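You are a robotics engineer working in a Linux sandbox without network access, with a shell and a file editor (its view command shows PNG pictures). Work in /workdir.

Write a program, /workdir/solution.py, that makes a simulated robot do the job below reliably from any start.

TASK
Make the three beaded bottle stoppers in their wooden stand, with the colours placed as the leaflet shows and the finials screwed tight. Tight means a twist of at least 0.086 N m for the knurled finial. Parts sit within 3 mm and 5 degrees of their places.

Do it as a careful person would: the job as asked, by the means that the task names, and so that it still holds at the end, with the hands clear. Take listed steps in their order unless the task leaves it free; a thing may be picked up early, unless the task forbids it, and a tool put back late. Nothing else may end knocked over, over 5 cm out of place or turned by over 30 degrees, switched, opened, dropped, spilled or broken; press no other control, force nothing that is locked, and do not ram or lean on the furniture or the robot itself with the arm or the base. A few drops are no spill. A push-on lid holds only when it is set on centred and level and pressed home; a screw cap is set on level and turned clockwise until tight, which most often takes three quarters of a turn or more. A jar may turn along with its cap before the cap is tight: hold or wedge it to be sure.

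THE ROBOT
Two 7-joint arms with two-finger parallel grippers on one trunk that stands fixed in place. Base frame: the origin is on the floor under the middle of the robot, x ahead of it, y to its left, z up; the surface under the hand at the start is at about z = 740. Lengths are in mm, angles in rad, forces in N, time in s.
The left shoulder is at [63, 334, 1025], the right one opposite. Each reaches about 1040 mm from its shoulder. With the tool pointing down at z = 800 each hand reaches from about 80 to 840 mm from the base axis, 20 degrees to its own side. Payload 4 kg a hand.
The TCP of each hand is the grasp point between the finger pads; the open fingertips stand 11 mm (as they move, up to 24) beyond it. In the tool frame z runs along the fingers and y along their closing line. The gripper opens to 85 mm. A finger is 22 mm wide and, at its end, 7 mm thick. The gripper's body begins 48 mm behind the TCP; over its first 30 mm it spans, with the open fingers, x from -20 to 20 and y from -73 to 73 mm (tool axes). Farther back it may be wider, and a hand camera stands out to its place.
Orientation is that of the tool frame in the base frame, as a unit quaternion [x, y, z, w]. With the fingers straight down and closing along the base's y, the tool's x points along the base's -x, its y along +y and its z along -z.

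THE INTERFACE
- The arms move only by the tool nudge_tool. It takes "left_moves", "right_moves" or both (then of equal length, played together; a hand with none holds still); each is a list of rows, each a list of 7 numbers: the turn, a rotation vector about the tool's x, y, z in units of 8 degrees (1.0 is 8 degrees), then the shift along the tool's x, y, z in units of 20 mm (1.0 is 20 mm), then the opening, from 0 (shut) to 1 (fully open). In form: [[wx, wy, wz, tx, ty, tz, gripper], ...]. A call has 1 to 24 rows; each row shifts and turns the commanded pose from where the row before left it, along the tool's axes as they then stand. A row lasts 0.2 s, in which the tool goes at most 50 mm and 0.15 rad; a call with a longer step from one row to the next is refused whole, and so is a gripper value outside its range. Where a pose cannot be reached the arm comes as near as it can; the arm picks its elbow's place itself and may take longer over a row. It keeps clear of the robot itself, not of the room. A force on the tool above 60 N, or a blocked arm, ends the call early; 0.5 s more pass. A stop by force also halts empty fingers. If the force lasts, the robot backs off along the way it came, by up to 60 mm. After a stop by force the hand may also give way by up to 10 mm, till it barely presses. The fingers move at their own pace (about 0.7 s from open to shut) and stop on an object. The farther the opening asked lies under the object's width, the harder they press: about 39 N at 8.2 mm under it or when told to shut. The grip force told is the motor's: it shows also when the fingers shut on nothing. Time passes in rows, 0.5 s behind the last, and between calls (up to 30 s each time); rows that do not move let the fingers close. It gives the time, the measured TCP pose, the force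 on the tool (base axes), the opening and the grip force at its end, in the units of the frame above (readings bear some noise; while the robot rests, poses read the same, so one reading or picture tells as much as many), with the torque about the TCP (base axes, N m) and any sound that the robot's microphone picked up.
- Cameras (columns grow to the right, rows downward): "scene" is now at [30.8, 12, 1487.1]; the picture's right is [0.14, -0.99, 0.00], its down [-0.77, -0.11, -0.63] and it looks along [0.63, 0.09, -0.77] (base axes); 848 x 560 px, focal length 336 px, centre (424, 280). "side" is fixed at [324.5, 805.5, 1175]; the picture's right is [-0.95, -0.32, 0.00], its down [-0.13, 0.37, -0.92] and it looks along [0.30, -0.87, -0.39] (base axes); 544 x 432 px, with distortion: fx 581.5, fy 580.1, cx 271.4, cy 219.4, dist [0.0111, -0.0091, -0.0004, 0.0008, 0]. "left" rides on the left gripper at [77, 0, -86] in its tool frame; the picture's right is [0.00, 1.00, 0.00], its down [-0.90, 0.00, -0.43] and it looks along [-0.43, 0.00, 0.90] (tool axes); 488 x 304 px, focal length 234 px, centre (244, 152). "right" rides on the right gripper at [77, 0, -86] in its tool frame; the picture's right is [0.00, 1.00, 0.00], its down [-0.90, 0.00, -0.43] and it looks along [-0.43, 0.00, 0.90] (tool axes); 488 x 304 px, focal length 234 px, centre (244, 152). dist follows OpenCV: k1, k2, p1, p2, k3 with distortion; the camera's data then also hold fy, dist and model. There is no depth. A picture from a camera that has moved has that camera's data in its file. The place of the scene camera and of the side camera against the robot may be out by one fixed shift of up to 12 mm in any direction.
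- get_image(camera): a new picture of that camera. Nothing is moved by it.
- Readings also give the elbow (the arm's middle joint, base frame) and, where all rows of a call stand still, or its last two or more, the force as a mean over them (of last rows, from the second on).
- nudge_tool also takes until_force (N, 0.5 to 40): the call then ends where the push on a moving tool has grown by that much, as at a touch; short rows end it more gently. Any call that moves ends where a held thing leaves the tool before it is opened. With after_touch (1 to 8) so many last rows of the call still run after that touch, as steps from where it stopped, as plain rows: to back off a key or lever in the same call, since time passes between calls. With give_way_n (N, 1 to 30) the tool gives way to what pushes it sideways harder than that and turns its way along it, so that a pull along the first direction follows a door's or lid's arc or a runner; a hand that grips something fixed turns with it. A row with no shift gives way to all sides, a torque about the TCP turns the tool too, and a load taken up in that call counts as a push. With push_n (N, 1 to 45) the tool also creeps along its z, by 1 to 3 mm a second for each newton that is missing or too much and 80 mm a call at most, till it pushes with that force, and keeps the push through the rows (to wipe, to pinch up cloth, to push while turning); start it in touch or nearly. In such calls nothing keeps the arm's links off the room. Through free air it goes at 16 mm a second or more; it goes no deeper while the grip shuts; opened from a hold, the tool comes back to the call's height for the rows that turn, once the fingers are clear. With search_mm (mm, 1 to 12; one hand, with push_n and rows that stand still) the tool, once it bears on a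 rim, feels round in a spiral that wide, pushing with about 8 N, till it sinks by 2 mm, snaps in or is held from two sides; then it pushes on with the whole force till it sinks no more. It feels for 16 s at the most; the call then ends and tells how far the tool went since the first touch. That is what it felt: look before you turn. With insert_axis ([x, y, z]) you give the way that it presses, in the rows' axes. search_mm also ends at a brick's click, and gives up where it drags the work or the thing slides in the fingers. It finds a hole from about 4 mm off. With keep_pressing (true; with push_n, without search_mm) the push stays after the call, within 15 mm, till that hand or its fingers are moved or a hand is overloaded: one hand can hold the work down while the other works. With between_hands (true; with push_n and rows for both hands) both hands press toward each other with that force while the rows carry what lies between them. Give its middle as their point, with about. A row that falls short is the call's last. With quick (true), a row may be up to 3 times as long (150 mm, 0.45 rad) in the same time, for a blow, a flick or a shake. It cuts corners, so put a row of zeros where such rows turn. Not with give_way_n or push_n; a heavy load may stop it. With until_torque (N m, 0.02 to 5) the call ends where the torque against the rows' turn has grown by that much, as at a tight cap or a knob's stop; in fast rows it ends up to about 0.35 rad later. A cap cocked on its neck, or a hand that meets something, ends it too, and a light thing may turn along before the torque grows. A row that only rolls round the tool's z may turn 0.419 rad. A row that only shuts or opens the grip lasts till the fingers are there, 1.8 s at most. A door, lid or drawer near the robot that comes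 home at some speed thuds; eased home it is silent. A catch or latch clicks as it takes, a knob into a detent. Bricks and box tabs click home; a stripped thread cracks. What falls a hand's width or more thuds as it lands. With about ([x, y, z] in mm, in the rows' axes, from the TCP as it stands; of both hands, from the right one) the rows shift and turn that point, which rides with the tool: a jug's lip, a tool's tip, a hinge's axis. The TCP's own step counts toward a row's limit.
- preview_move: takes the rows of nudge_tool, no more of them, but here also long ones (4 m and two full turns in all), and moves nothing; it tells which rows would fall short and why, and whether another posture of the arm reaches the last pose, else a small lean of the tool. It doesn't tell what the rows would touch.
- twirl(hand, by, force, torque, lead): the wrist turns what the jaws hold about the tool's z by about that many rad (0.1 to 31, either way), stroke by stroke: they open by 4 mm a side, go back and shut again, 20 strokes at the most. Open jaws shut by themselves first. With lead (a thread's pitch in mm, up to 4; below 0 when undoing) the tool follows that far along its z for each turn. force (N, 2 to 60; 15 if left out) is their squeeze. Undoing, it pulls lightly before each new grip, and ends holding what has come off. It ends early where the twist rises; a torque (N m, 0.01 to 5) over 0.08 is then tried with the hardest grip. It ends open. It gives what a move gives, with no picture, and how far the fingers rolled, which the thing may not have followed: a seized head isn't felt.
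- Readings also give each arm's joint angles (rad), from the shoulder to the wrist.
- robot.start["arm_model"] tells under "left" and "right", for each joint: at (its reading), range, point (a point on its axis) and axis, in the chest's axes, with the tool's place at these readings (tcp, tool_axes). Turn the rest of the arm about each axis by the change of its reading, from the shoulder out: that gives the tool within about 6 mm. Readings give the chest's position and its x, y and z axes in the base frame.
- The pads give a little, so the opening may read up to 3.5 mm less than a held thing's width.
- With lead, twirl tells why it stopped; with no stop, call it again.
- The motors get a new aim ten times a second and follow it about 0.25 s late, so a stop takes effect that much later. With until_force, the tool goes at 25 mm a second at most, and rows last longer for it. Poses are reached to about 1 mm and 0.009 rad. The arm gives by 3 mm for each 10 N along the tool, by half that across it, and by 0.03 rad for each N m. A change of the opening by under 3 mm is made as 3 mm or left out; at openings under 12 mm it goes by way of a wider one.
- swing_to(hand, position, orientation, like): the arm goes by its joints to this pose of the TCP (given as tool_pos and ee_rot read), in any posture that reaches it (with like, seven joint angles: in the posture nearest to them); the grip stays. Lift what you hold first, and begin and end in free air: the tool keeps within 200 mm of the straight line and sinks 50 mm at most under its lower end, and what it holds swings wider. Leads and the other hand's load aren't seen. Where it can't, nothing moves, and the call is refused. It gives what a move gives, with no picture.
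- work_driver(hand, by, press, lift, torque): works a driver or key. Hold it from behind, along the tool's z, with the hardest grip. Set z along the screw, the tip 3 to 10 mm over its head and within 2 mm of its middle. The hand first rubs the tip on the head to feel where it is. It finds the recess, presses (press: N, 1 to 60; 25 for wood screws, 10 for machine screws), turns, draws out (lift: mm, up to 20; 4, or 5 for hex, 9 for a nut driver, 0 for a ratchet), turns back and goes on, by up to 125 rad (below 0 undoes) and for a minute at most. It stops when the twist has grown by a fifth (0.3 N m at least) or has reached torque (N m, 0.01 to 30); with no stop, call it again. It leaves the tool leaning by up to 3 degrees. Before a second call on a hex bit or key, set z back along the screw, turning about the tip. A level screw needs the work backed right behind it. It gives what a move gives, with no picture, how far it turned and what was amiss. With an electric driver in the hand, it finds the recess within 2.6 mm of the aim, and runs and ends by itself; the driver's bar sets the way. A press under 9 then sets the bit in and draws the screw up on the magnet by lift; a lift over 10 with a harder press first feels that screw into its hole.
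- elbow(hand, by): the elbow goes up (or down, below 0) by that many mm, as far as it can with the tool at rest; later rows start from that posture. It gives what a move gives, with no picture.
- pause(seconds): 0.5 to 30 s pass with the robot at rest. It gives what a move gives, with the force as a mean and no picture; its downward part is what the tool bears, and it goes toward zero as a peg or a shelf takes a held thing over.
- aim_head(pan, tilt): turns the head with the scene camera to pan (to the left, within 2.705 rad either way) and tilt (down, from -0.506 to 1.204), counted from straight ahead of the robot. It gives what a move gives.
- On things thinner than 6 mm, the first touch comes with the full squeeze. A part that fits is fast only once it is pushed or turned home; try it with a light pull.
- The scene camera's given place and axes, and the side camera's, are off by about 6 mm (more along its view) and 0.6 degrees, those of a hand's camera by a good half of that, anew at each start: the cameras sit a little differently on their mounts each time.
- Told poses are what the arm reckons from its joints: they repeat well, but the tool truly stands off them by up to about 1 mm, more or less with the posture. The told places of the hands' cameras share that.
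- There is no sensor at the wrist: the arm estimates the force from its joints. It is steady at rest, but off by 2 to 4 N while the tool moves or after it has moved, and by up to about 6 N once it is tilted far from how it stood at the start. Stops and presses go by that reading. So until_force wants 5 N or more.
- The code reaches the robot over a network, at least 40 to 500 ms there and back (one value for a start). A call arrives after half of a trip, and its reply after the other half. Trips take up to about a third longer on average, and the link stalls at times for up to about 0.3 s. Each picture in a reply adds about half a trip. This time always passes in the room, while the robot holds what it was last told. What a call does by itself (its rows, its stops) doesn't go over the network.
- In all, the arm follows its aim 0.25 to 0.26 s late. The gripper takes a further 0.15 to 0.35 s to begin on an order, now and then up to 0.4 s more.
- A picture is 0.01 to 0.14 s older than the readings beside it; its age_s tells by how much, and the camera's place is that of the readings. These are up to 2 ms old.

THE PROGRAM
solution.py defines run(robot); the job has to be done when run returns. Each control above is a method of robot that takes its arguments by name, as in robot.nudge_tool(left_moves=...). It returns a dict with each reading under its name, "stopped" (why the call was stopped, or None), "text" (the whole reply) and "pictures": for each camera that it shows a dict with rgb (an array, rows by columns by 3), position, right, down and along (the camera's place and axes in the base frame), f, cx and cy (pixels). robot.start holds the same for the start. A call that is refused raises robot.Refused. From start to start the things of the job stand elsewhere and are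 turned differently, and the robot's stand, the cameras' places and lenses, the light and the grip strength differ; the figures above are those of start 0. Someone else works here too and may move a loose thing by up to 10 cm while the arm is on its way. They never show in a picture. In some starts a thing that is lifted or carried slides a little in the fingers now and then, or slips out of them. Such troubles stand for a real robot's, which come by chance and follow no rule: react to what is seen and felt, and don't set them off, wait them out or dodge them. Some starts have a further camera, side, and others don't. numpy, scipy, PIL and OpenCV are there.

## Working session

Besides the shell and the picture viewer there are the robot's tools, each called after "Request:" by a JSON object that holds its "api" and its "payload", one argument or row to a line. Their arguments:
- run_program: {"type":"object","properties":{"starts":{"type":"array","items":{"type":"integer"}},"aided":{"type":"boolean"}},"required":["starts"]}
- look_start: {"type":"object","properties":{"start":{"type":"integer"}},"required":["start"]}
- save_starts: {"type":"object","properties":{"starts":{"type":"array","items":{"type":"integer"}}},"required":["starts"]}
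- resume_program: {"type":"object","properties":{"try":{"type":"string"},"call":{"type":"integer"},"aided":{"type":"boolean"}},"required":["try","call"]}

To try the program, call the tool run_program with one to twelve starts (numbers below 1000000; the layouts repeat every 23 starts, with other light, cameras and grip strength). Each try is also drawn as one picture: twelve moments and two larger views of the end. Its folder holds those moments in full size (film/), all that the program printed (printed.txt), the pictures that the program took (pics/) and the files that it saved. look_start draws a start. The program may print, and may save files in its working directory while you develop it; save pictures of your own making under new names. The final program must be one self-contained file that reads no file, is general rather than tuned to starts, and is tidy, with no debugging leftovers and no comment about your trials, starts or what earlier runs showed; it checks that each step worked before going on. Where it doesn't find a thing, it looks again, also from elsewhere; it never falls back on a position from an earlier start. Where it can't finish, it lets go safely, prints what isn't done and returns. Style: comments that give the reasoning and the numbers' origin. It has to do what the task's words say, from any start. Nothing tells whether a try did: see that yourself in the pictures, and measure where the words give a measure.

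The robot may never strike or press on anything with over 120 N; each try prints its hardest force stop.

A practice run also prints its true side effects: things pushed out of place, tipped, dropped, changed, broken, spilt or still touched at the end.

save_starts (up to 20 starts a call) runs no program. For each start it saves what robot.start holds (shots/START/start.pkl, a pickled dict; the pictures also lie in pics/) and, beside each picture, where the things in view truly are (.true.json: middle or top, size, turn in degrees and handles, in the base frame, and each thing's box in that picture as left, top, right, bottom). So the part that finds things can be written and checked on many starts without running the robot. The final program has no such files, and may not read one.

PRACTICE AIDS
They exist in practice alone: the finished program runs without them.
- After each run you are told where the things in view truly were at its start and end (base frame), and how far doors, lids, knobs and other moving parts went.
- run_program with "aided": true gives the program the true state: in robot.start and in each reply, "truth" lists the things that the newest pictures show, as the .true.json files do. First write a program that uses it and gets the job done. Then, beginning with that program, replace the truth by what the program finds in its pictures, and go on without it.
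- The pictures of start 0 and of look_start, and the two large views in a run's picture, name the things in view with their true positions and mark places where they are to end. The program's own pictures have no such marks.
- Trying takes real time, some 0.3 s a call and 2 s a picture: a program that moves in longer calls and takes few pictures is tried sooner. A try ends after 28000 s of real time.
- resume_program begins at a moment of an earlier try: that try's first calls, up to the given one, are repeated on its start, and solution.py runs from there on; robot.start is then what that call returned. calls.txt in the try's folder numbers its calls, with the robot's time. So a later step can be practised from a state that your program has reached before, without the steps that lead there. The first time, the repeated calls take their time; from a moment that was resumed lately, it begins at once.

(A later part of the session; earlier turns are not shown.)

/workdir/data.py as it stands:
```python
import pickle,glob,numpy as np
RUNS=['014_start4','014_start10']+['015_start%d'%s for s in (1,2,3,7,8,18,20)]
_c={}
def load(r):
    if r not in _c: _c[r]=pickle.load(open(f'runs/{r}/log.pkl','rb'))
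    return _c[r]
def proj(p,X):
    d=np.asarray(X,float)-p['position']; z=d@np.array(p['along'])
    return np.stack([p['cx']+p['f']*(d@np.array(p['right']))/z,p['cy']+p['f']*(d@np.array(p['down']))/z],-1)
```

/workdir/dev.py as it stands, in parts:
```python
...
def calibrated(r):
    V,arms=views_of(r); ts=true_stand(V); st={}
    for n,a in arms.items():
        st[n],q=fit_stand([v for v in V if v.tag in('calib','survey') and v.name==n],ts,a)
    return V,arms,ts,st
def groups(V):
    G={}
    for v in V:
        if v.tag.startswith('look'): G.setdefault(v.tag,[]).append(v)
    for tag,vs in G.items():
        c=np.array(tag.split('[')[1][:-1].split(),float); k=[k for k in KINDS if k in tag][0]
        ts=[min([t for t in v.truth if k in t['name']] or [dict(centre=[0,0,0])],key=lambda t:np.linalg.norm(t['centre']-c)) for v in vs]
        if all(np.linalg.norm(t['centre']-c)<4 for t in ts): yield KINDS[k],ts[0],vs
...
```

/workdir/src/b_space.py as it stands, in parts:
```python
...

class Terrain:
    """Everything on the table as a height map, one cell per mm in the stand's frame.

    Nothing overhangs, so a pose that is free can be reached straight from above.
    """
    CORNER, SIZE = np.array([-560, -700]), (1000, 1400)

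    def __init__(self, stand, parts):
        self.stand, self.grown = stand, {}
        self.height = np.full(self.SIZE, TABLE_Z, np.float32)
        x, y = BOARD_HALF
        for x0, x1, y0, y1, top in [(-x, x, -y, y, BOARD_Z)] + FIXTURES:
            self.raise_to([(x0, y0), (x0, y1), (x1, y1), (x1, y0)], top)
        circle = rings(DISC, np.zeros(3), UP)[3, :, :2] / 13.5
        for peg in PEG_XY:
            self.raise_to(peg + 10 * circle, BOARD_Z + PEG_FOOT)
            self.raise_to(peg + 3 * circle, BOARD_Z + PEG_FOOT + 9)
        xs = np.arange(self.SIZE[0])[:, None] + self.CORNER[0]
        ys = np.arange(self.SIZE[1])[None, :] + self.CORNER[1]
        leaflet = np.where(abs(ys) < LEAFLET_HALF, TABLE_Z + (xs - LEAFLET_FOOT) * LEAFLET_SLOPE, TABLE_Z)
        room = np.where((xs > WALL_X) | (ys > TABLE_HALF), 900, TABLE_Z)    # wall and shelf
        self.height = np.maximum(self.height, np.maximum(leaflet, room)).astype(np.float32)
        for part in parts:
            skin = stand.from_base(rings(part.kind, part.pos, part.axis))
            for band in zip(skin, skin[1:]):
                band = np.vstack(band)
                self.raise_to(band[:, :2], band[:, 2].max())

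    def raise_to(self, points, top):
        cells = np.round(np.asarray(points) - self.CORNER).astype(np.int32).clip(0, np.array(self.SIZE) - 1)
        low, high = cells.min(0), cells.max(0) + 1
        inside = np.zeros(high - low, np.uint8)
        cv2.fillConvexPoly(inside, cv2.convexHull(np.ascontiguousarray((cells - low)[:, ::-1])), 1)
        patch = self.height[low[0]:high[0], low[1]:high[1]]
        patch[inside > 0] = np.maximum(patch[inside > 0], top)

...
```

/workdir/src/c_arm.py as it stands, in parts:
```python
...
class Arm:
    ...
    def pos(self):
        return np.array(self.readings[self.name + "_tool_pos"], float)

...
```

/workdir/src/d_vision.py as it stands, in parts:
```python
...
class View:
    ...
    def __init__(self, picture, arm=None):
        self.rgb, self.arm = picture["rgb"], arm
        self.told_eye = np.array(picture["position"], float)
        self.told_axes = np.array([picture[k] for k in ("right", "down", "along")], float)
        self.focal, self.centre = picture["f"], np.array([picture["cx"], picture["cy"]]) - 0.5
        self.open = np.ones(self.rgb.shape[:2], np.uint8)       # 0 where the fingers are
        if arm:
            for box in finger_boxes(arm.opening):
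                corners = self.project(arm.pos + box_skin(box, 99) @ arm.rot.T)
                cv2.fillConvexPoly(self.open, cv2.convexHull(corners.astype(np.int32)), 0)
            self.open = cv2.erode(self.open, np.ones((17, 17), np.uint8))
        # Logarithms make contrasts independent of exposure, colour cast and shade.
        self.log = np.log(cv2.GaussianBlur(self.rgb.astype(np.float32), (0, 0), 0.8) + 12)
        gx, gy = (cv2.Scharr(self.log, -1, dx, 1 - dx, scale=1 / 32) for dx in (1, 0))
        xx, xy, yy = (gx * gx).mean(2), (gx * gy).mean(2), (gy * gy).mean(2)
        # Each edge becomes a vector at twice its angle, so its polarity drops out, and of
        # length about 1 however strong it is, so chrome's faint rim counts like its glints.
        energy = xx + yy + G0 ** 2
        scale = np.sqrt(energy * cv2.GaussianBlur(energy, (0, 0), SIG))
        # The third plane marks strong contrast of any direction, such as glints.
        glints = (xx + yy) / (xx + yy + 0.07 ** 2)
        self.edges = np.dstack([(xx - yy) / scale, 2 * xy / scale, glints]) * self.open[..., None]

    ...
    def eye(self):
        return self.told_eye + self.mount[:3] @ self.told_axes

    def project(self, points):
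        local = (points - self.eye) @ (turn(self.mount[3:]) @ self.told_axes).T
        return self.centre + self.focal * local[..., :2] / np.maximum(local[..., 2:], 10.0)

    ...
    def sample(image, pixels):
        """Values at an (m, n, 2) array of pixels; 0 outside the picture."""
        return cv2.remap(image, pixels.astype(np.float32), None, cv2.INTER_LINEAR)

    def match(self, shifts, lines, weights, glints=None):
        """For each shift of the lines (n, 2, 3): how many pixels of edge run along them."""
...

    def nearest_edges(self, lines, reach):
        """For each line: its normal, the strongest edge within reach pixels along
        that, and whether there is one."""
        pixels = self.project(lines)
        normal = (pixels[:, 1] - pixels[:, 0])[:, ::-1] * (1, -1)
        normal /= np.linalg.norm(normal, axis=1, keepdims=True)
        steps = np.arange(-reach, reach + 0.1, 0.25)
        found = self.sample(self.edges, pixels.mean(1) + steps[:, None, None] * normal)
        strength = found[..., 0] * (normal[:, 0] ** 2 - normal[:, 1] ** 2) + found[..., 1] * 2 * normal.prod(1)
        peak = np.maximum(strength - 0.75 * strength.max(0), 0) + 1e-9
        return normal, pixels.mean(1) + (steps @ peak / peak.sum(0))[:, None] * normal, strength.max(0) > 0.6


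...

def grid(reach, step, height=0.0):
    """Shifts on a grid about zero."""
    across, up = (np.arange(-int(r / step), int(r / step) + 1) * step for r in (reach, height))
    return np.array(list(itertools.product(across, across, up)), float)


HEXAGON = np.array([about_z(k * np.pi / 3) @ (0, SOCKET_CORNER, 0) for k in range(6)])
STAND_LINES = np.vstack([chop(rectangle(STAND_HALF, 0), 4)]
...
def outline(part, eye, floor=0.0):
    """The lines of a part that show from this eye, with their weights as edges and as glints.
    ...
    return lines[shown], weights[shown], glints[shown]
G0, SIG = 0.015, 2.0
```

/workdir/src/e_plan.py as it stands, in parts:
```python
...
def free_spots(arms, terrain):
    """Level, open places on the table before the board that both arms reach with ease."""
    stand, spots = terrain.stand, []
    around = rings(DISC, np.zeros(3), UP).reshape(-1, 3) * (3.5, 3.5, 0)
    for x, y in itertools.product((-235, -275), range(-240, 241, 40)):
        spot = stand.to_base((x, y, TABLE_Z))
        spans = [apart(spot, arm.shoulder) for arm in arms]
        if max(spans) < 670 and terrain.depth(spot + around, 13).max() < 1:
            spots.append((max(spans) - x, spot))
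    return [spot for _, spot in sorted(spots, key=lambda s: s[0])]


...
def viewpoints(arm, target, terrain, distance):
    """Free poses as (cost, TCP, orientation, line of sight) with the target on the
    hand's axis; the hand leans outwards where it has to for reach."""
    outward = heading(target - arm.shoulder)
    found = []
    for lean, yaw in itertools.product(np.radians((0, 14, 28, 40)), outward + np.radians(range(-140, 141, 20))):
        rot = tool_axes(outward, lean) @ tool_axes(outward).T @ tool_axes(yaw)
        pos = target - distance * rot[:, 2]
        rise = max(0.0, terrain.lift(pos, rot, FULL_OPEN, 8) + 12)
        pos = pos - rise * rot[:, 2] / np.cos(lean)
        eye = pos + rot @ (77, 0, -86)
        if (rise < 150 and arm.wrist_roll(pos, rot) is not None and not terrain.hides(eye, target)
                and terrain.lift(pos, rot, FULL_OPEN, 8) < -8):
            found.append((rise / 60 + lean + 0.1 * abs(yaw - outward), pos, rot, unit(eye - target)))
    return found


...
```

View /workdir/v/a.png

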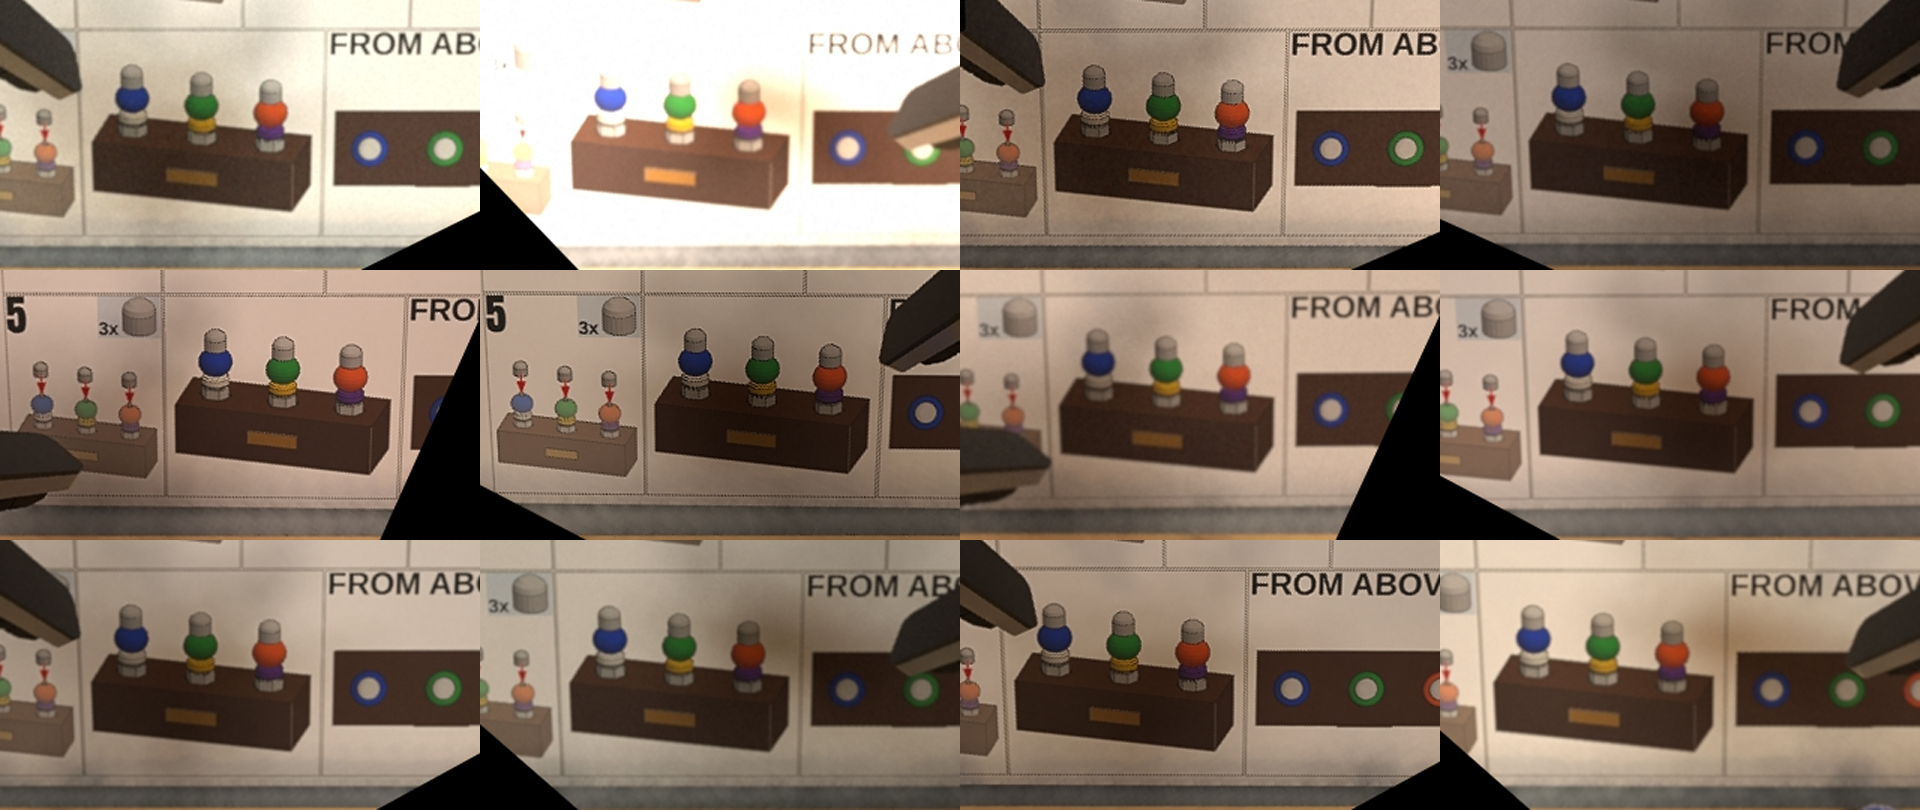

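View /workdir/v/b.png

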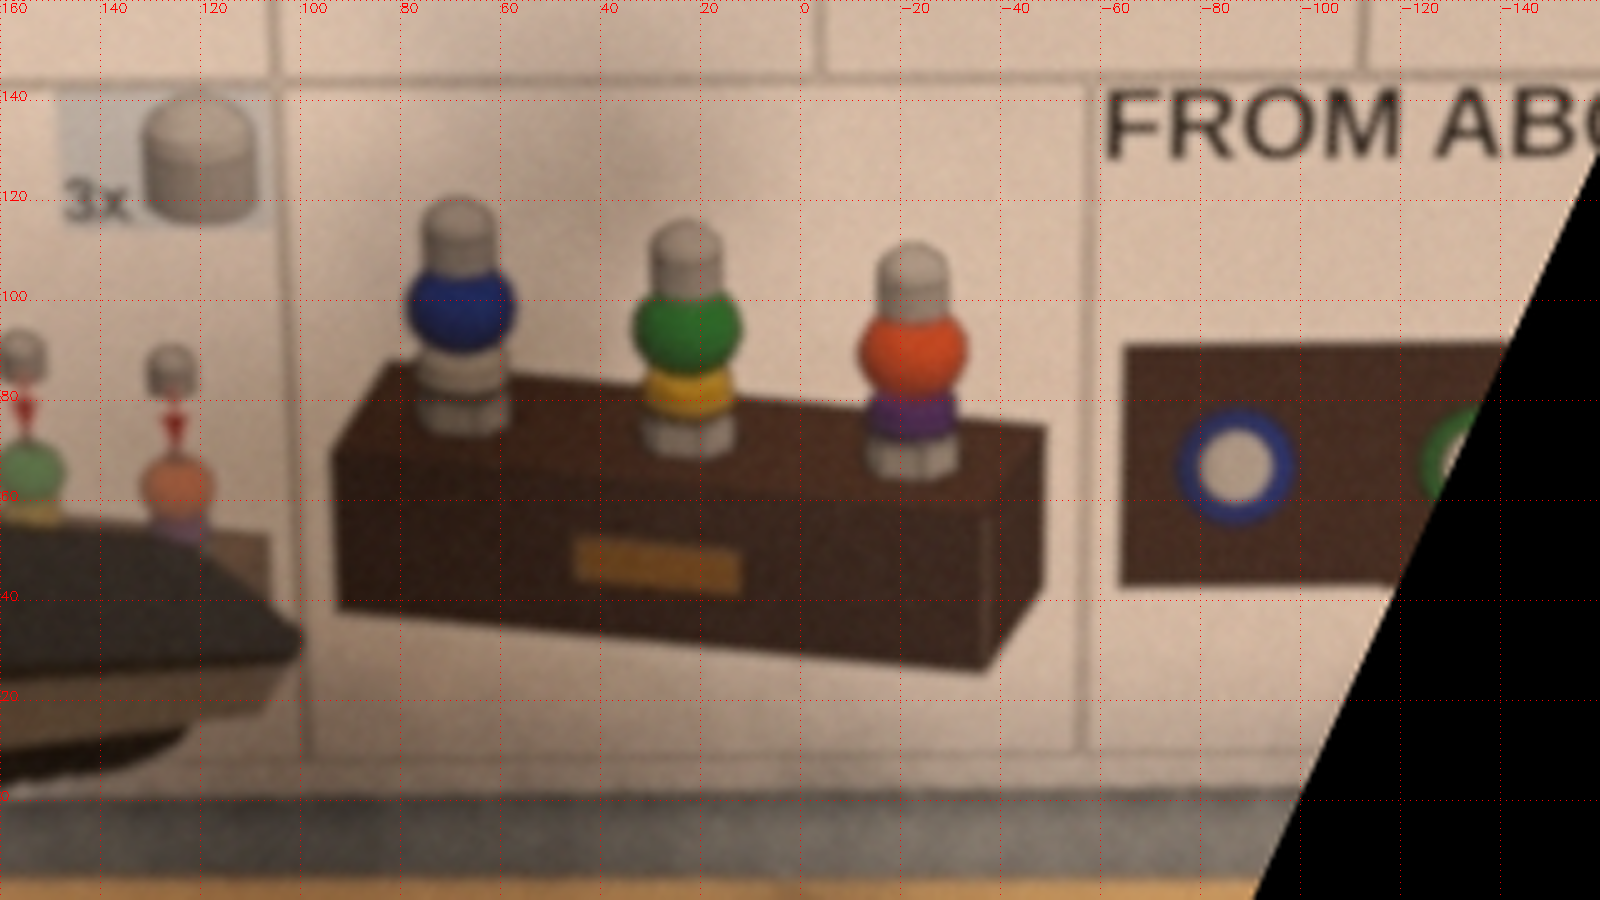

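```bash
cd /workdir && cat > src/a_head.py <<'E'
"""Builds three beaded bottle stoppers in their stand, in the leaflet's order.

The hand cameras are first calibrated against the stand, and the colours are
read off the leaflet.  Every part is then looked at closely just before it is
gripped, stood upright or brought nearer if it has to be, set in its place by
touch, and checked there.  Lengths are in mm, angles in rad, forces in N.
"""
import itertools
from collections import namedtuple
from functools import lru_cache

import cv2
import numpy as np
from scipy.optimize import least_squares, linear_sum_assignment
from scipy.spatial.transform import Rotation

# ---------------------------------------------------------------- the kit
# Sizes as measured on the kit.  What is fixed to the board is given in the stand's
# frame: origin in the middle of its top, x away from the robot, y to the left, z up.
STAND_HALF, BOARD_HALF, TABLE_HALF = (35.0, 100.0), (160.0, 310.0), 600.0
RACK_Z, BOARD_Z, TABLE_Z = -10.0, -54.0, -68.0
SOCKET_Y = (68.0, 0.0, -68.0)               # left to right, as on the leaflet
SOCKET_CORNER = 15.3                        # from a socket's middle to a corner
RACK_XY = [(x, 165.0) for x in (-50.0, 20.0, 90.0)]
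PEG_XY = [(x, y) for y in (240.0, -165.0) for x in (-50.0, 20.0, 90.0)]
PEG_FOOT = 6.0                              # a disc on its peg rides this high
ROD_TOP = 56.0                              # of a seated blank
# x from, x to, y from, y to, top: the stand, the rack and the six clips round the stand.
FIXTURES = ([(-35, 35, -100, 100, 0), (-68, 108, 147, 183, RACK_Z)]
            + [(x - 7, x + 7, y - 13, y + 13, -43) for x in (-42, 42) for y in (-78, 78)]
            + [(-13, 13, y - 7, y + 7, -43) for y in (-107, 107)])
# Marks on the board that can pass for a part: the two ends of its label and its corners.
MARKS = [(-146, 240), (-146, 280)] + list(itertools.product((-155, 155), (-305, 305)))
# The leaflet leans back from its foot behind the board up to the wall.
LEAFLET_FOOT, LEAFLET_LEAN, LEAFLET_HALF, WALL_X = 182.0, np.radians(55), 225.0, 370.0
SURFACE_Z = 740.0                           # the table as the task gives it, until it is felt

# All parts are round about an axis.  outline: (radius, height) from the point that is
# gripped; holes: their rims, likewise; width: what the jaws read on it; seat: that
# point's height over the stand's top when the part is home; depth: how far the
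# fingertips may pass it without getting in the way there.
Kind = namedtuple("Kind", "name outline holes width seat depth")
BLANK = Kind("blank", ((4, -49), (9.5, -9), (13.9, -9), (13.9, 9), (2.7, 9), (2.7, 55)),
             (), 24.0, 1.0, -0.5)
DISC = Kind("disc bead", ((10.3, -6), (12.6, -4.5), (13.4, -2.2), (13.5, 0),
                          (13.4, 2.2), (12.6, 4.5), (10.3, 6)),
            ((2.9, -6), (2.9, 6)), 26.8, 16.0, 5.0)
SWIRL = Kind("swirl bead", ((4.0, -13), (9.8, -11.3), (13.7, -8.2), (15.8, -4.2), (16.4, 0),
                            (15.8, 4.2), (13.7, 8.2), (9.8, 11.3), (4.0, 13)),
             ((2.9, -13), (2.9, 13)), 32.8, 35.0, 9.0)
FINIAL = Kind("finial", ((10.3, -10), (10.3, 3), (9.1, 5.7), (6.8, 8.1), (3.5, 9.6), (1.0, 10)),
              ((2.9, -10),), 20.8, 58.0, 7.5)
PITCH, THREAD = 0.8, 4.8                    # a finial goes on by six turns
# Colours as log(red / green), log(blue / green), counted from the grey of the table.
GREY = (0.08, -0.1)
COLOURS = {DISC: {"white": (0.0, 0.0), "yellow": (0.18, -1.23), "purple": (0.37, 0.64)},
           SWIRL: {"blue": (-0.09, 0.43), "green": (-0.33, -0.36), "orange": (0.48, -0.23)},
           BLANK: {"steel": (0.0, 0.0)}, FINIAL: {"steel": (0.03, -0.02)}}

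# ---------------------------------------------------------------- geometry
UP = np.array([0.0, 0.0, 1.0])
UPPER_ARM, FOREARM, HAND = 420.8, 314.5, 309.5      # link lengths, from arm_model
CAMERA, FULL_OPEN = np.array([77.0, 0.0, -86.0]), 85.0


def unit(v):
    return v / np.linalg.norm(v)


def wrap(angle):
    return (angle + np.pi) % (2 * np.pi) - np.pi


def turn(rotvec):
    return Rotation.from_rotvec(rotvec).as_matrix()


def about_z(angle):
    c, s = np.cos(angle), np.sin(angle)
    return np.array([[c, -s, 0.0], [s, c, 0.0], [0.0, 0.0, 1.0]])


def heading(v):
    return np.arctan2(v[1], v[0])


def apart(a, b):
    """Distance between two points as seen from above."""
    return float(np.hypot(a[0] - b[0], a[1] - b[1]))


def tool_axes(yaw, pitch=0.0):
    """Fingers down with the camera's side towards yaw; pitch swings them that way."""
    c, s = np.cos(pitch), np.sin(pitch)
    return about_z(yaw) @ np.array([[c, 0.0, s], [0.0, -1.0, 0.0], [s, 0.0, -c]])


def swing(a, b):
    """Rotation vector of the shortest turn from direction a to direction b."""
    axis = np.cross(a, b)
    size = np.linalg.norm(axis)
    return axis / size * np.arctan2(size, a @ b) if size > 1e-9 else np.zeros(3)


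def grid(reach, step, height=0.0):
    """Shifts on a square grid about zero, in layers if a height is given."""
    across, up = (np.arange(-round(r / step), round(r / step) + 1) * step for r in (reach, height))
    return np.array(list(itertools.product(across, across, up)), float)


class Part:
    """A part of the kit and what is known of its pose."""

    def __init__(self, kind, pos, axis=UP, spin=0.0, colour="steel"):
        self.kind, self.colour = kind, colour
        self.pos, self.axis = np.array(pos, float), np.array(axis, float)
        self.spin = spin            # heading of a flat of an upright blank's hexagon
        self.seen_by = None         # the arm whose close look gave the pose
        self.home = False

    @property
    def name(self):
        return f"{self.colour} {self.kind.name}"

    @property
    def upright(self):
        return self.axis[2] > np.cos(np.radians(12))

    def take_pose(self, other):
        self.pos, self.axis, self.spin = other.pos, other.axis, other.spin

    def rings(self):
        """Points on its surface, one ring for each point of its outline."""
        u = unit(np.cross(self.axis, UP if abs(self.axis[2]) < 0.9 else (1.0, 0.0, 0.0)))
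        angles = np.arange(24)[:, None] * np.pi / 12
        ring = np.cos(angles) * u + np.sin(angles) * np.cross(self.axis, u)
        r, h = np.array(self.kind.outline, float).T
        return self.pos + r[:, None, None] * ring + h[:, None, None] * self.axis


def under(kind, axis):
    """How high over its floor a part with this axis has its grip point."""
    if kind is BLANK and axis[2] > 0.9:
        return 9.0                  # upright, it hangs in a hole by its hexagon
    return max(r * np.sqrt(max(0.0, 1 - axis[2] ** 2)) - h * axis[2] for r, h in kind.outline)


class Stand:
    """The stand's pose, which also places the board and all that is fixed to it."""

    def __init__(self, pos, yaw):
        self.pos, self.yaw = np.array(pos, float), float(yaw)

    def to_base(self, points):
        return np.asarray(points, float) @ about_z(self.yaw).T + self.pos

    def from_base(self, points):
        return (np.asarray(points, float) - self.pos) @ about_z(self.yaw)

    def socket(self, index, height=0.0):
        return self.to_base((0.0, SOCKET_Y[index], height))

    def floor(self, points):
        """Height of the surface that a loose part at each place rests on.  The board counts
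        as 4 mm wider: a part on the table cannot have its middle that near to it."""
        x, y, _ = np.moveaxis(self.from_base(points), -1, 0)
        z = np.where((abs(x) < BOARD_HALF[0] + 4) & (abs(y) < BOARD_HALF[1] + 4), BOARD_Z, TABLE_Z)
        for x0, x1, y0, y1, top in FIXTURES[:2]:
            z = np.where((x0 < x) & (x < x1) & (y0 < y) & (y < y1), top, z)
        for px, py in PEG_XY:
            z = np.where(np.hypot(x - px, y - py) < 8, BOARD_Z + PEG_FOOT, z)
        return self.pos[2] + z

E
python - <<'E'
s=open('src/b_space.py').read()
i=s.index('    def __init__(self, stand, parts):'); j=s.index('    def raise_to')
s=s[:i]+'''    def __init__(self, stand, parts, leaflet):
        self.stand, self.grown = stand, {}
        xs, ys = np.indices(self.SIZE, sparse=True)
        xs, ys = xs + self.CORNER[0], ys + self.CORNER[1]
        slope = np.maximum(xs - LEAFLET_FOOT + 4, 0) * np.tan(LEAFLET_LEAN)
        height = TABLE_Z + slope * ((leaflet[0] < ys) & (ys < leaflet[1]))
        room = (xs > WALL_X) | (ys > TABLE_HALF)                    # the wall and the shelf
        self.height = np.where(room, 900, height).astype(np.float32)
        x, y = BOARD_HALF
        for x0, x1, y0, y1, top in [(-x, x, -y, y, BOARD_Z)] + FIXTURES:
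            self.raise_to([(x0, y0), (x0, y1), (x1, y1), (x1, y0)], top)
        for peg in PEG_XY:
            self.raise_to(peg + 10 * CIRCLE[:, :2], BOARD_Z + PEG_FOOT)
            self.raise_to(peg + 3 * CIRCLE[:, :2], BOARD_Z + PEG_FOOT + 9)
        for part in parts:
            skin = stand.from_base(part.rings())
            for band in map(np.vstack, zip(skin, skin[1:])):
                self.raise_to(band[:, :2], band[:, 2].max())

'''+s[j:]
s=s.replace('''class Terrain:''','''CIRCLE = np.array([about_z(k * np.pi / 12)[:, 0] for k in range(24)])


class Terrain:''')
open('src/b_space.py','w').write(s)

s=open('src/d_vision.py').read()
s=s.replace("G0, SIG = 0.015, 2.0\n","").replace("G0 ** 2","0.015 ** 2").replace("(0, 0), SIG)","(0, 0), 2.0)")
i=s.index('def grid('); j=s.index('HEXAGON =')
s=s[:i]+s[j:]
s=s.replace('''        # Each edge becomes''','''        self.tensor = np.dstack([xx - yy, 2 * xy, xx + yy])
        # Each edge becomes''')
s=s.replace('''    def nearest_edges(''','''    def colours(self, pixels):
        """The colours at an (m, n, 2) array of pixels, and which of them can be trusted."""
        log, rgb = self.sample(self.log, pixels), self.sample(self.rgb, pixels)
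        good = (self.sample(self.open, pixels) > 0) & (rgb.max(-1) < 250)
        return log[..., ::2] - log[..., 1:2] - GREY, good

    def nearest_edges(''')
s+='''

def unlike(colours, model):
    """How far colours are from a model colour, which may show paler or deeper."""
    model = np.array(model)
    depth = np.clip(colours @ model / max(model @ model, 1e-6), 0.8, 2.5)
    return np.linalg.norm(colours - depth[..., None] * model, axis=-1)


def colour_at(views, pos):
    """The median colour within 7 mm of a point; grey if no view shows it."""
    found = []
    for view in views:
        colours, good = view.colours(view.project(pos + 1.75 * grid(4, 1))[None])
        found.extend(colours[good])
    return np.median(found, axis=0) if len(found) > 8 else np.zeros(2)


def read_leaflet(view, stand):
    """The colours in the picture of the finished stoppers, left to right, and the y of the
    leaflet's middle; None if they cannot be told.

    There the swirl beads are 45 mm apart, each 4.5 mm lower than the last and 13 mm over
    its disc; the middle one is some 95 mm up the sheet and 26 mm left of its middle.
    """
    up, left = np.meshgrid(np.arange(50, 140.0), np.arange(-150, 200.0), indexing="ij")
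    sheet = np.dstack([LEAFLET_FOOT + up * np.cos(LEAFLET_LEAN), left, TABLE_Z + up * np.sin(LEAFLET_LEAN)])
    colours, _ = view.colours(view.project(stand.to_base(sheet)))

    def misfits(kind, patch, drop):
        maps = {name: cv2.blur(np.minimum(unlike(colours, model), 0.6), patch)
                for name, model in COLOURS[kind].items()}
        return {order: sum(np.roll(maps[name], (drop + round(4.5 * k), 45 * k), (0, 1))
                           for k, name in zip((-1, 0, 1), order)) / 3
                for order in itertools.permutations(maps)}

    swirls, discs = misfits(SWIRL, (17, 13), 0), misfits(DISC, (11, 5), 13)
    together = np.min(list(swirls.values()), 0) + np.min(list(discs.values()), 0)
    at = np.unravel_index(together.argmin(), together.shape)
    orders = {}
    for kind, misfit in ((SWIRL, swirls), (DISC, discs)):
        best, second = sorted(misfit, key=lambda order: misfit[order][at])[:2]
        if misfit[best][at] > 0.25 or misfit[second][at] < misfit[best][at] + 0.1:
            return None
        orders[kind] = best
    return orders, left[at] - 26


def find_spots(views, stand, solids):
    """Places where something small lies, as (position, strength).

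    Such a thing has edges of all directions close together; the board's rim, its grain and
    the shadows have not.  solids are the known things, as point sets, which are left out.
    """
    x, y = np.meshgrid(np.arange(-410, 350, 2.0), np.arange(-580, 580, 2.0), indexing="ij")
    points = stand.to_base(np.dstack([x, y, 0 * x]))
    points[..., 2] = stand.floor(points) + 12
    total, weight = 0.0, 0.3
    for view in views:
        free = view.open.copy()
        for solid in solids:
            cv2.fillConvexPoly(free, cv2.convexHull(np.round(view.project(solid)).astype(np.int32)), 0)
        free = cv2.erode(free, np.ones((5, 5), np.uint8), borderValue=0).astype(np.float32)
        window = 7 * view.focal / (view.eye[2] - stand.pos[2] - BOARD_Z)       # 7 mm, in pixels
        tensor = view.tensor * (free / (view.tensor[..., 2] + 0.04 ** 2))[..., None]
        tensor = cv2.GaussianBlur(tensor, (0, 0), window)
        pixels = view.project(points)
        shown = view.sample(cv2.GaussianBlur(free, (0, 0), window) * free, pixels)
        total += shown * view.sample(tensor[..., 2] - np.hypot(tensor[..., 0], tensor[..., 1]), pixels)
        weight += shown ** 2
    strength = total / weight
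    peaks = (strength == cv2.dilate(strength, np.ones((9, 9), np.uint8))) & (strength > 0.1)
    return list(zip(points[peaks], strength[peaks]))


class Sighting:
    """The evidence for each way that a loose part may rest near a guess, view by view."""

    def __init__(self, kind, guess, stand, reach):
        self.stand, self.views, self.scores = stand, [], 0.0
        self.floor = stand.floor(guess)
        self.shifts = grid(reach, reach / 12)
        self.shifts[:, 2] = stand.floor(guess + self.shifts) - self.floor
        level = [(axis, 0.0) for axis in CIRCLE]
        if kind is FINIAL:
            poses = [(UP, 0.0), (-UP, 0.0)] + level
        elif kind is not BLANK:             # a bead is the same from both ends
            poses = [(UP, 0.0)] + level[:12]
        elif min(apart(stand.from_base(guess), xy) for xy in RACK_XY) < 12:
            poses = [(UP, spin) for spin in np.radians(range(-30, 30, 10))]
        else:                               # on its hexagon alone, or on the cone's tip too
            poses = level + [(unit(axis + 0.2 * UP), 0.0) for axis in CIRCLE]
        self.poses = [Part(kind, (*guess[:2], self.floor + under(kind, axis)), axis, spin)
                      for axis, spin in poses]

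    def add(self, view):
        self.views.append(view)
        self.scores += np.array([view.match(self.shifts, *outline(pose, view.eye, self.floor))
                                 for pose in self.poses])

    def best(self):
        """The likeliest pose, and its lead over all that point another way."""
        index, shift = np.unravel_index(self.scores.argmax(), self.scores.shape)
        pose = self.poses[index]
        both_ends = pose.kind in (DISC, SWIRL)
        rivals = [scores.max() for other, scores in zip(self.poses, self.scores)
                  if (abs if both_ends else float)(other.axis @ pose.axis) < 0.75]
        found = Part(pose.kind, pose.pos + self.shifts[shift], pose.axis, pose.spin)
        return found, self.scores.max() - max(rivals, default=0.0)


def refine(part, views, floor, reach=2.0, height=0.0):
    """Moves a part's pose to where it fits the views best, to a quarter of a mm."""
    for step, span in ((reach / 4, (reach, height)), (0.25, (reach / 4, min(height, 0.5)))):
        shifts, best = grid(span[0], step, span[1]), None
        for angle in np.radians((0, -3, 3, -6, 6) if abs(part.axis[2]) < 0.9 else (0,)):
            pose = Part(part.kind, part.pos, about_z(angle) @ part.axis, part.spin)
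            scores = sum(view.match(shifts, *outline(pose, view.eye, floor)) for view in views)
            if not best or scores.max() > best[0]:
                best = scores.max(), pose.pos + shifts[scores.argmax()], pose.axis
        _, part.pos, part.axis = best


def likeness(part, view, floor):
    """The share of a part's outline that the view bears out, as far as it can show it."""
    lines, weights, glints = outline(part, view.eye, floor)
    pixels = view.project(lines)
    length = np.linalg.norm(pixels[:, 1] - pixels[:, 0], axis=1) * view.sample(view.open, pixels.mean(1)[None])[0]
    return view.match(np.zeros((1, 3)), lines, weights, glints)[0] / (length @ (weights + glints) + 10)
'''
open('src/d_vision.py','w').write(s)
s=open('src/e_plan.py').read()
s=s.replace("around = rings(DISC, np.zeros(3), UP).reshape(-1, 3) * (3.5, 3.5, 0)","around = np.vstack([radius * CIRCLE for radius in (0, 22, 45)])")
s=s.replace("eye = pos + rot @ (77, 0, -86)","eye = pos + rot @ CAMERA")
open('src/e_plan.py','w').write(s)
E
cat > x10.py <<'E'
from dev import *
for r in RUNS:
    V,arms,ts,st=calibrated(r)
    print(r,[ (lambda x:x and (''.join(c[0] for o in x[0].values() for c in o),x[1]))(read_leaflet(v,st[v.name])) for v in V if v.tag=='leaflet'])
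    line=[]
    for kind,t,vs in groups(V):
        c=np.array(t['centre'],float); s=st[vs[0].name]; t0=time.time()
        S=Sighting(kind,c+(5,-4,0),s,18)
        for v in vs[:3]: S.add(v)
        p,lead=S.best(); fl=s.floor(p.pos); refine(p,S.views,fl)
        col=colour_at(vs,p.pos); cn=min(COLOURS[kind],key=lambda n:unlike(col,COLOURS[kind][n]))
        if kind is BLANK: c[2]-=3
        # negative: empty place
        N=Sighting(kind,c+(-42,0,0) if kind is not BLANK else c+(0,-45,0),s,18)
        for v in vs[:2]: N.add(v)
        q,_=N.best()
        print(f"   {t['name'][:12]:12} {cn:7} err",p.pos-c-(s.pos-ts.pos),f"ax {p.axis[2]:.0f} {np.degrees(heading(p.axis)):.0f} t{t['tilt']} lead {lead:.0f}",np.array([likeness(p,v,fl) for v in vs]),'neg',np.array([likeness(q,v,s.floor(q.pos)) for v in vs[:2]]),f'{time.time()-t0:.1f}s') if r in RUNS[:3] or t['tilt']==90 else 0
E
python x10.py
```

```text
014_start4 [('bgowyp', np.float64(-1.0)), ('bgowyp', np.float64(1.0))]
   stopper blan steel   err [0.32 0.   0.  ] ax 1 0 t0 lead 327 [0.62 0.49] neg [0.25 0.18] 2.1s
   white disc b white   err [-0.18 -0.25  0.  ] ax 1 0 t0 lead 113 [0.98 0.78] neg [0.13 0.08] 0.3s
   blue swirl b blue    err [0.32 0.   0.  ] ax 1 0 t0 lead 77 [0.91 0.82] neg [0.18 0.35] 0.4s
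   stopper blan steel   err [-0.18 -0.25  0.  ] ax 1 0 t0 lead 431 [0.65 0.64] neg [0.27 0.17] 2.2s
   yellow disc  yellow  err [0.32 0.   0.  ] ax 1 0 t0 lead 171 [0.98 1.04] neg [0.43 0.57] 0.3s
   stopper blan steel   err [ 0.57 -0.25  0.  ] ax 1 0 t0 lead 361 [0.61 0.48] neg [0.28 0.22] 2.3s
   purple disc  purple  err [ 0.32 -0.25  0.  ] ax 1 0 t0 lead 130 [0.85 0.92] neg [0.42 0.49] 0.3s
   green swirl  green   err [0.15 0.47 0.  ] ax 1 0 t0 lead 76 [0.61 0.7 ] neg [0.02 0.19] 0.4s
   orange swirl orange  err [0.4  0.47 0.  ] ax 1 0 t0 lead 100 [0.94 0.66] neg [0.04 0.09] 0.4s
   knurled fini steel   err [ 0.4  -0.78 -0.7 ] ax 0 -165 t90 lead 51 [0.64 0.18 0.33 0.33] neg [0.25 0.05] 2.9s
   knurled fini steel   err [ 1.4  -0.28  0.  ] ax 1 0 t0 lead 111 [0.43 0.38 0.46 0.4 ] neg [0.05 0.05] 3.1s
   knurled fini steel   err [ 1.15 -0.28  0.  ] ax 1 0 t0 lead 113 [0.33 0.49 0.55 0.37] neg [0.   0.13] 3.1s
014_start10 [('bgowyp', np.float64(-2.0)), ('bgowyp', np.float64(2.0))]
   stopper blan steel   err [ 0.33 -0.57  0.  ] ax 1 0 t0 lead 322 [0.59 0.5 ] neg [0.17 0.2 ] 2.0s
   white disc b white   err [ 0.33 -0.57  0.  ] ax 1 0 t0 lead 160 [1.   1.05] neg [0.12 0.14] 0.3s
   stopper blan steel   err [ 0.58 -0.57  0.  ] ax 1 0 t0 lead 399 [0.66 0.48] neg [0.27 0.14] 2.1s
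   yellow disc  yellow  err [ 0.58 -0.57  0.  ] ax 1 0 t0 lead 183 [1.05 1.09] neg [0.41 0.45] 0.3s
   stopper blan steel   err [ 0.83 -0.32  0.  ] ax 1 0 t0 lead 403 [0.67 0.54] neg [0.21 0.11] 2.1s
   purple disc  purple  err [ 0.58 -0.82  0.  ] ax 1 0 t0 lead 179 [0.97 1.1 ] neg [0.42 0.49] 0.3s
   orange swirl orange  err [-0.42  0.18  0.  ] ax 1 0 t0 lead 118 [0.83 0.86] neg [0.25 0.24] 0.3s
   green swirl  green   err [0.19 0.85 0.  ] ax 1 0 t0 lead 81 [0.9  0.61] neg [0.03 0.28] 0.3s
   knurled fini steel   err [0.69 0.35 0.  ] ax 1 0 t0 lead 147 [0.62 0.45 0.58 0.62] neg [0.06 0.14] 2.8s
   knurled fini steel   err [ 0.69 -0.15  0.  ] ax -1 0 t180 lead 145 [0.79 0.75 0.76 0.97] neg [0.11 0.13] 2.8s
   knurled fini steel   err [-0.31  0.35  0.  ] ax 1 0 t0 lead 228 [0.48 0.65 0.67 0.54] neg [0.04 0.16] 2.8s
015_start1 [('bgowyp', np.float64(-55.0)), ('bgowyp', np.float64(-55.0))]
   stopper blan steel   err [ 0.36 -0.21  0.  ] ax 1 0 t0 lead 274 [0.61 0.58] neg [0.19 0.2 ] 2.1s
   white disc b white   err [ 0.11 -0.46  0.  ] ax 1 0 t0 lead 139 [1.07 1.01] neg [0.09 0.11] 0.3s
   stopper blan steel   err [0.36 0.04 0.  ] ax 1 0 t0 lead 438 [0.69 0.77] neg [0.2  0.15] 2.3s
   yellow disc  yellow  err [ 0.61 -0.21  0.  ] ax 1 0 t0 lead 175 [1.12 1.1 ] neg [0.18 0.47] 0.3s
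   stopper blan steel   err [ 0.61 -0.21  0.  ] ax 1 0 t0 lead 396 [0.71 0.59] neg [0.11 0.3 ] 2.2s
   purple disc  purple  err [ 0.36 -0.46  0.  ] ax 1 0 t0 lead 166 [1.12 1.06] neg [0.1  0.41] 0.3s
   blue swirl b blue    err [0.47 0.29 0.  ] ax 1 0 t0 lead 175 [1.   0.88] neg [0.33 0.15] 0.4s
   green swirl  green   err [0.97 0.79 0.  ] ax 1 0 t0 lead 92 [1.05 0.56] neg [-0.    0.15] 0.3s
   orange swirl orange  err [0.22 0.29 0.  ] ax 1 0 t0 lead 145 [0.9  0.88] neg [0.19 0.18] 0.3s
   knurled fini steel   err [ 0.47 -0.21 -0.7 ] ax 0 99 t90 lead 64 [0.55 0.5  0.49 0.3 ] neg [0.06 0.12] 2.9s
   knurled fini steel   err [-0.28  0.29  0.  ] ax 1 0 t0 lead 215 [0.59 0.58 0.64 0.62] neg [0.13 0.17] 3.0s
   knurled fini steel   err [0.72 0.29 0.  ] ax 1 0 t0 lead 217 [0.51 0.68 0.57 0.48] neg [0.08 0.13] 3.0s
015_start2 [('bgowyp', np.float64(-3.0)), ('bgowyp', np.float64(-3.0))]
   knurled fini steel   err [ 0.34 -0.6   0.3 ] ax 0 96 t90 lead 48 [0.54 0.46 0.45 0.47] neg [0.03 0.08] 3.0s
015_start3 [('bgowyp', np.float64(0.0)), ('bgowyp', np.float64(1.0))]
   knurled fini steel   err [-0.22 -1.16  0.3 ] ax 0 -174 t90 lead 99 [0.38 0.42 0.62 0.42] neg [0.22 0.18] 2.9s
015_start7 [('bgowyp', np.float64(25.0)), ('bgowyp', np.float64(25.0))]
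   knurled fini steel   err [ 0.07 -0.46  0.3 ] ax 0 180 t90 lead 40 [0.47 0.47 0.54 0.51] neg [0.13 0.26] 3.1s
015_start8 [('bgowyp', np.float64(1.0)), ('bgowyp', np.float64(0.0))]
   knurled fini steel   err [-0.06 -0.2   0.3 ] ax 0 90 t90 lead 36 [0.58 0.34 0.43 0.61] neg [0.13 0.13] 3.1s
015_start18 [('bgowyp', np.float64(0.0)), ('bgowyp', np.float64(0.0))]
015_start20 [('bgowyp', np.float64(1.0)), ('bgowyp', np.float64(1.0))]
   knurled fini steel   err [0.7  0.28 0.3 ] ax 0 87 t90 lead 81 [0.48 0.48 0.41 0.42] neg [0.07 0.12] 3.1s
```

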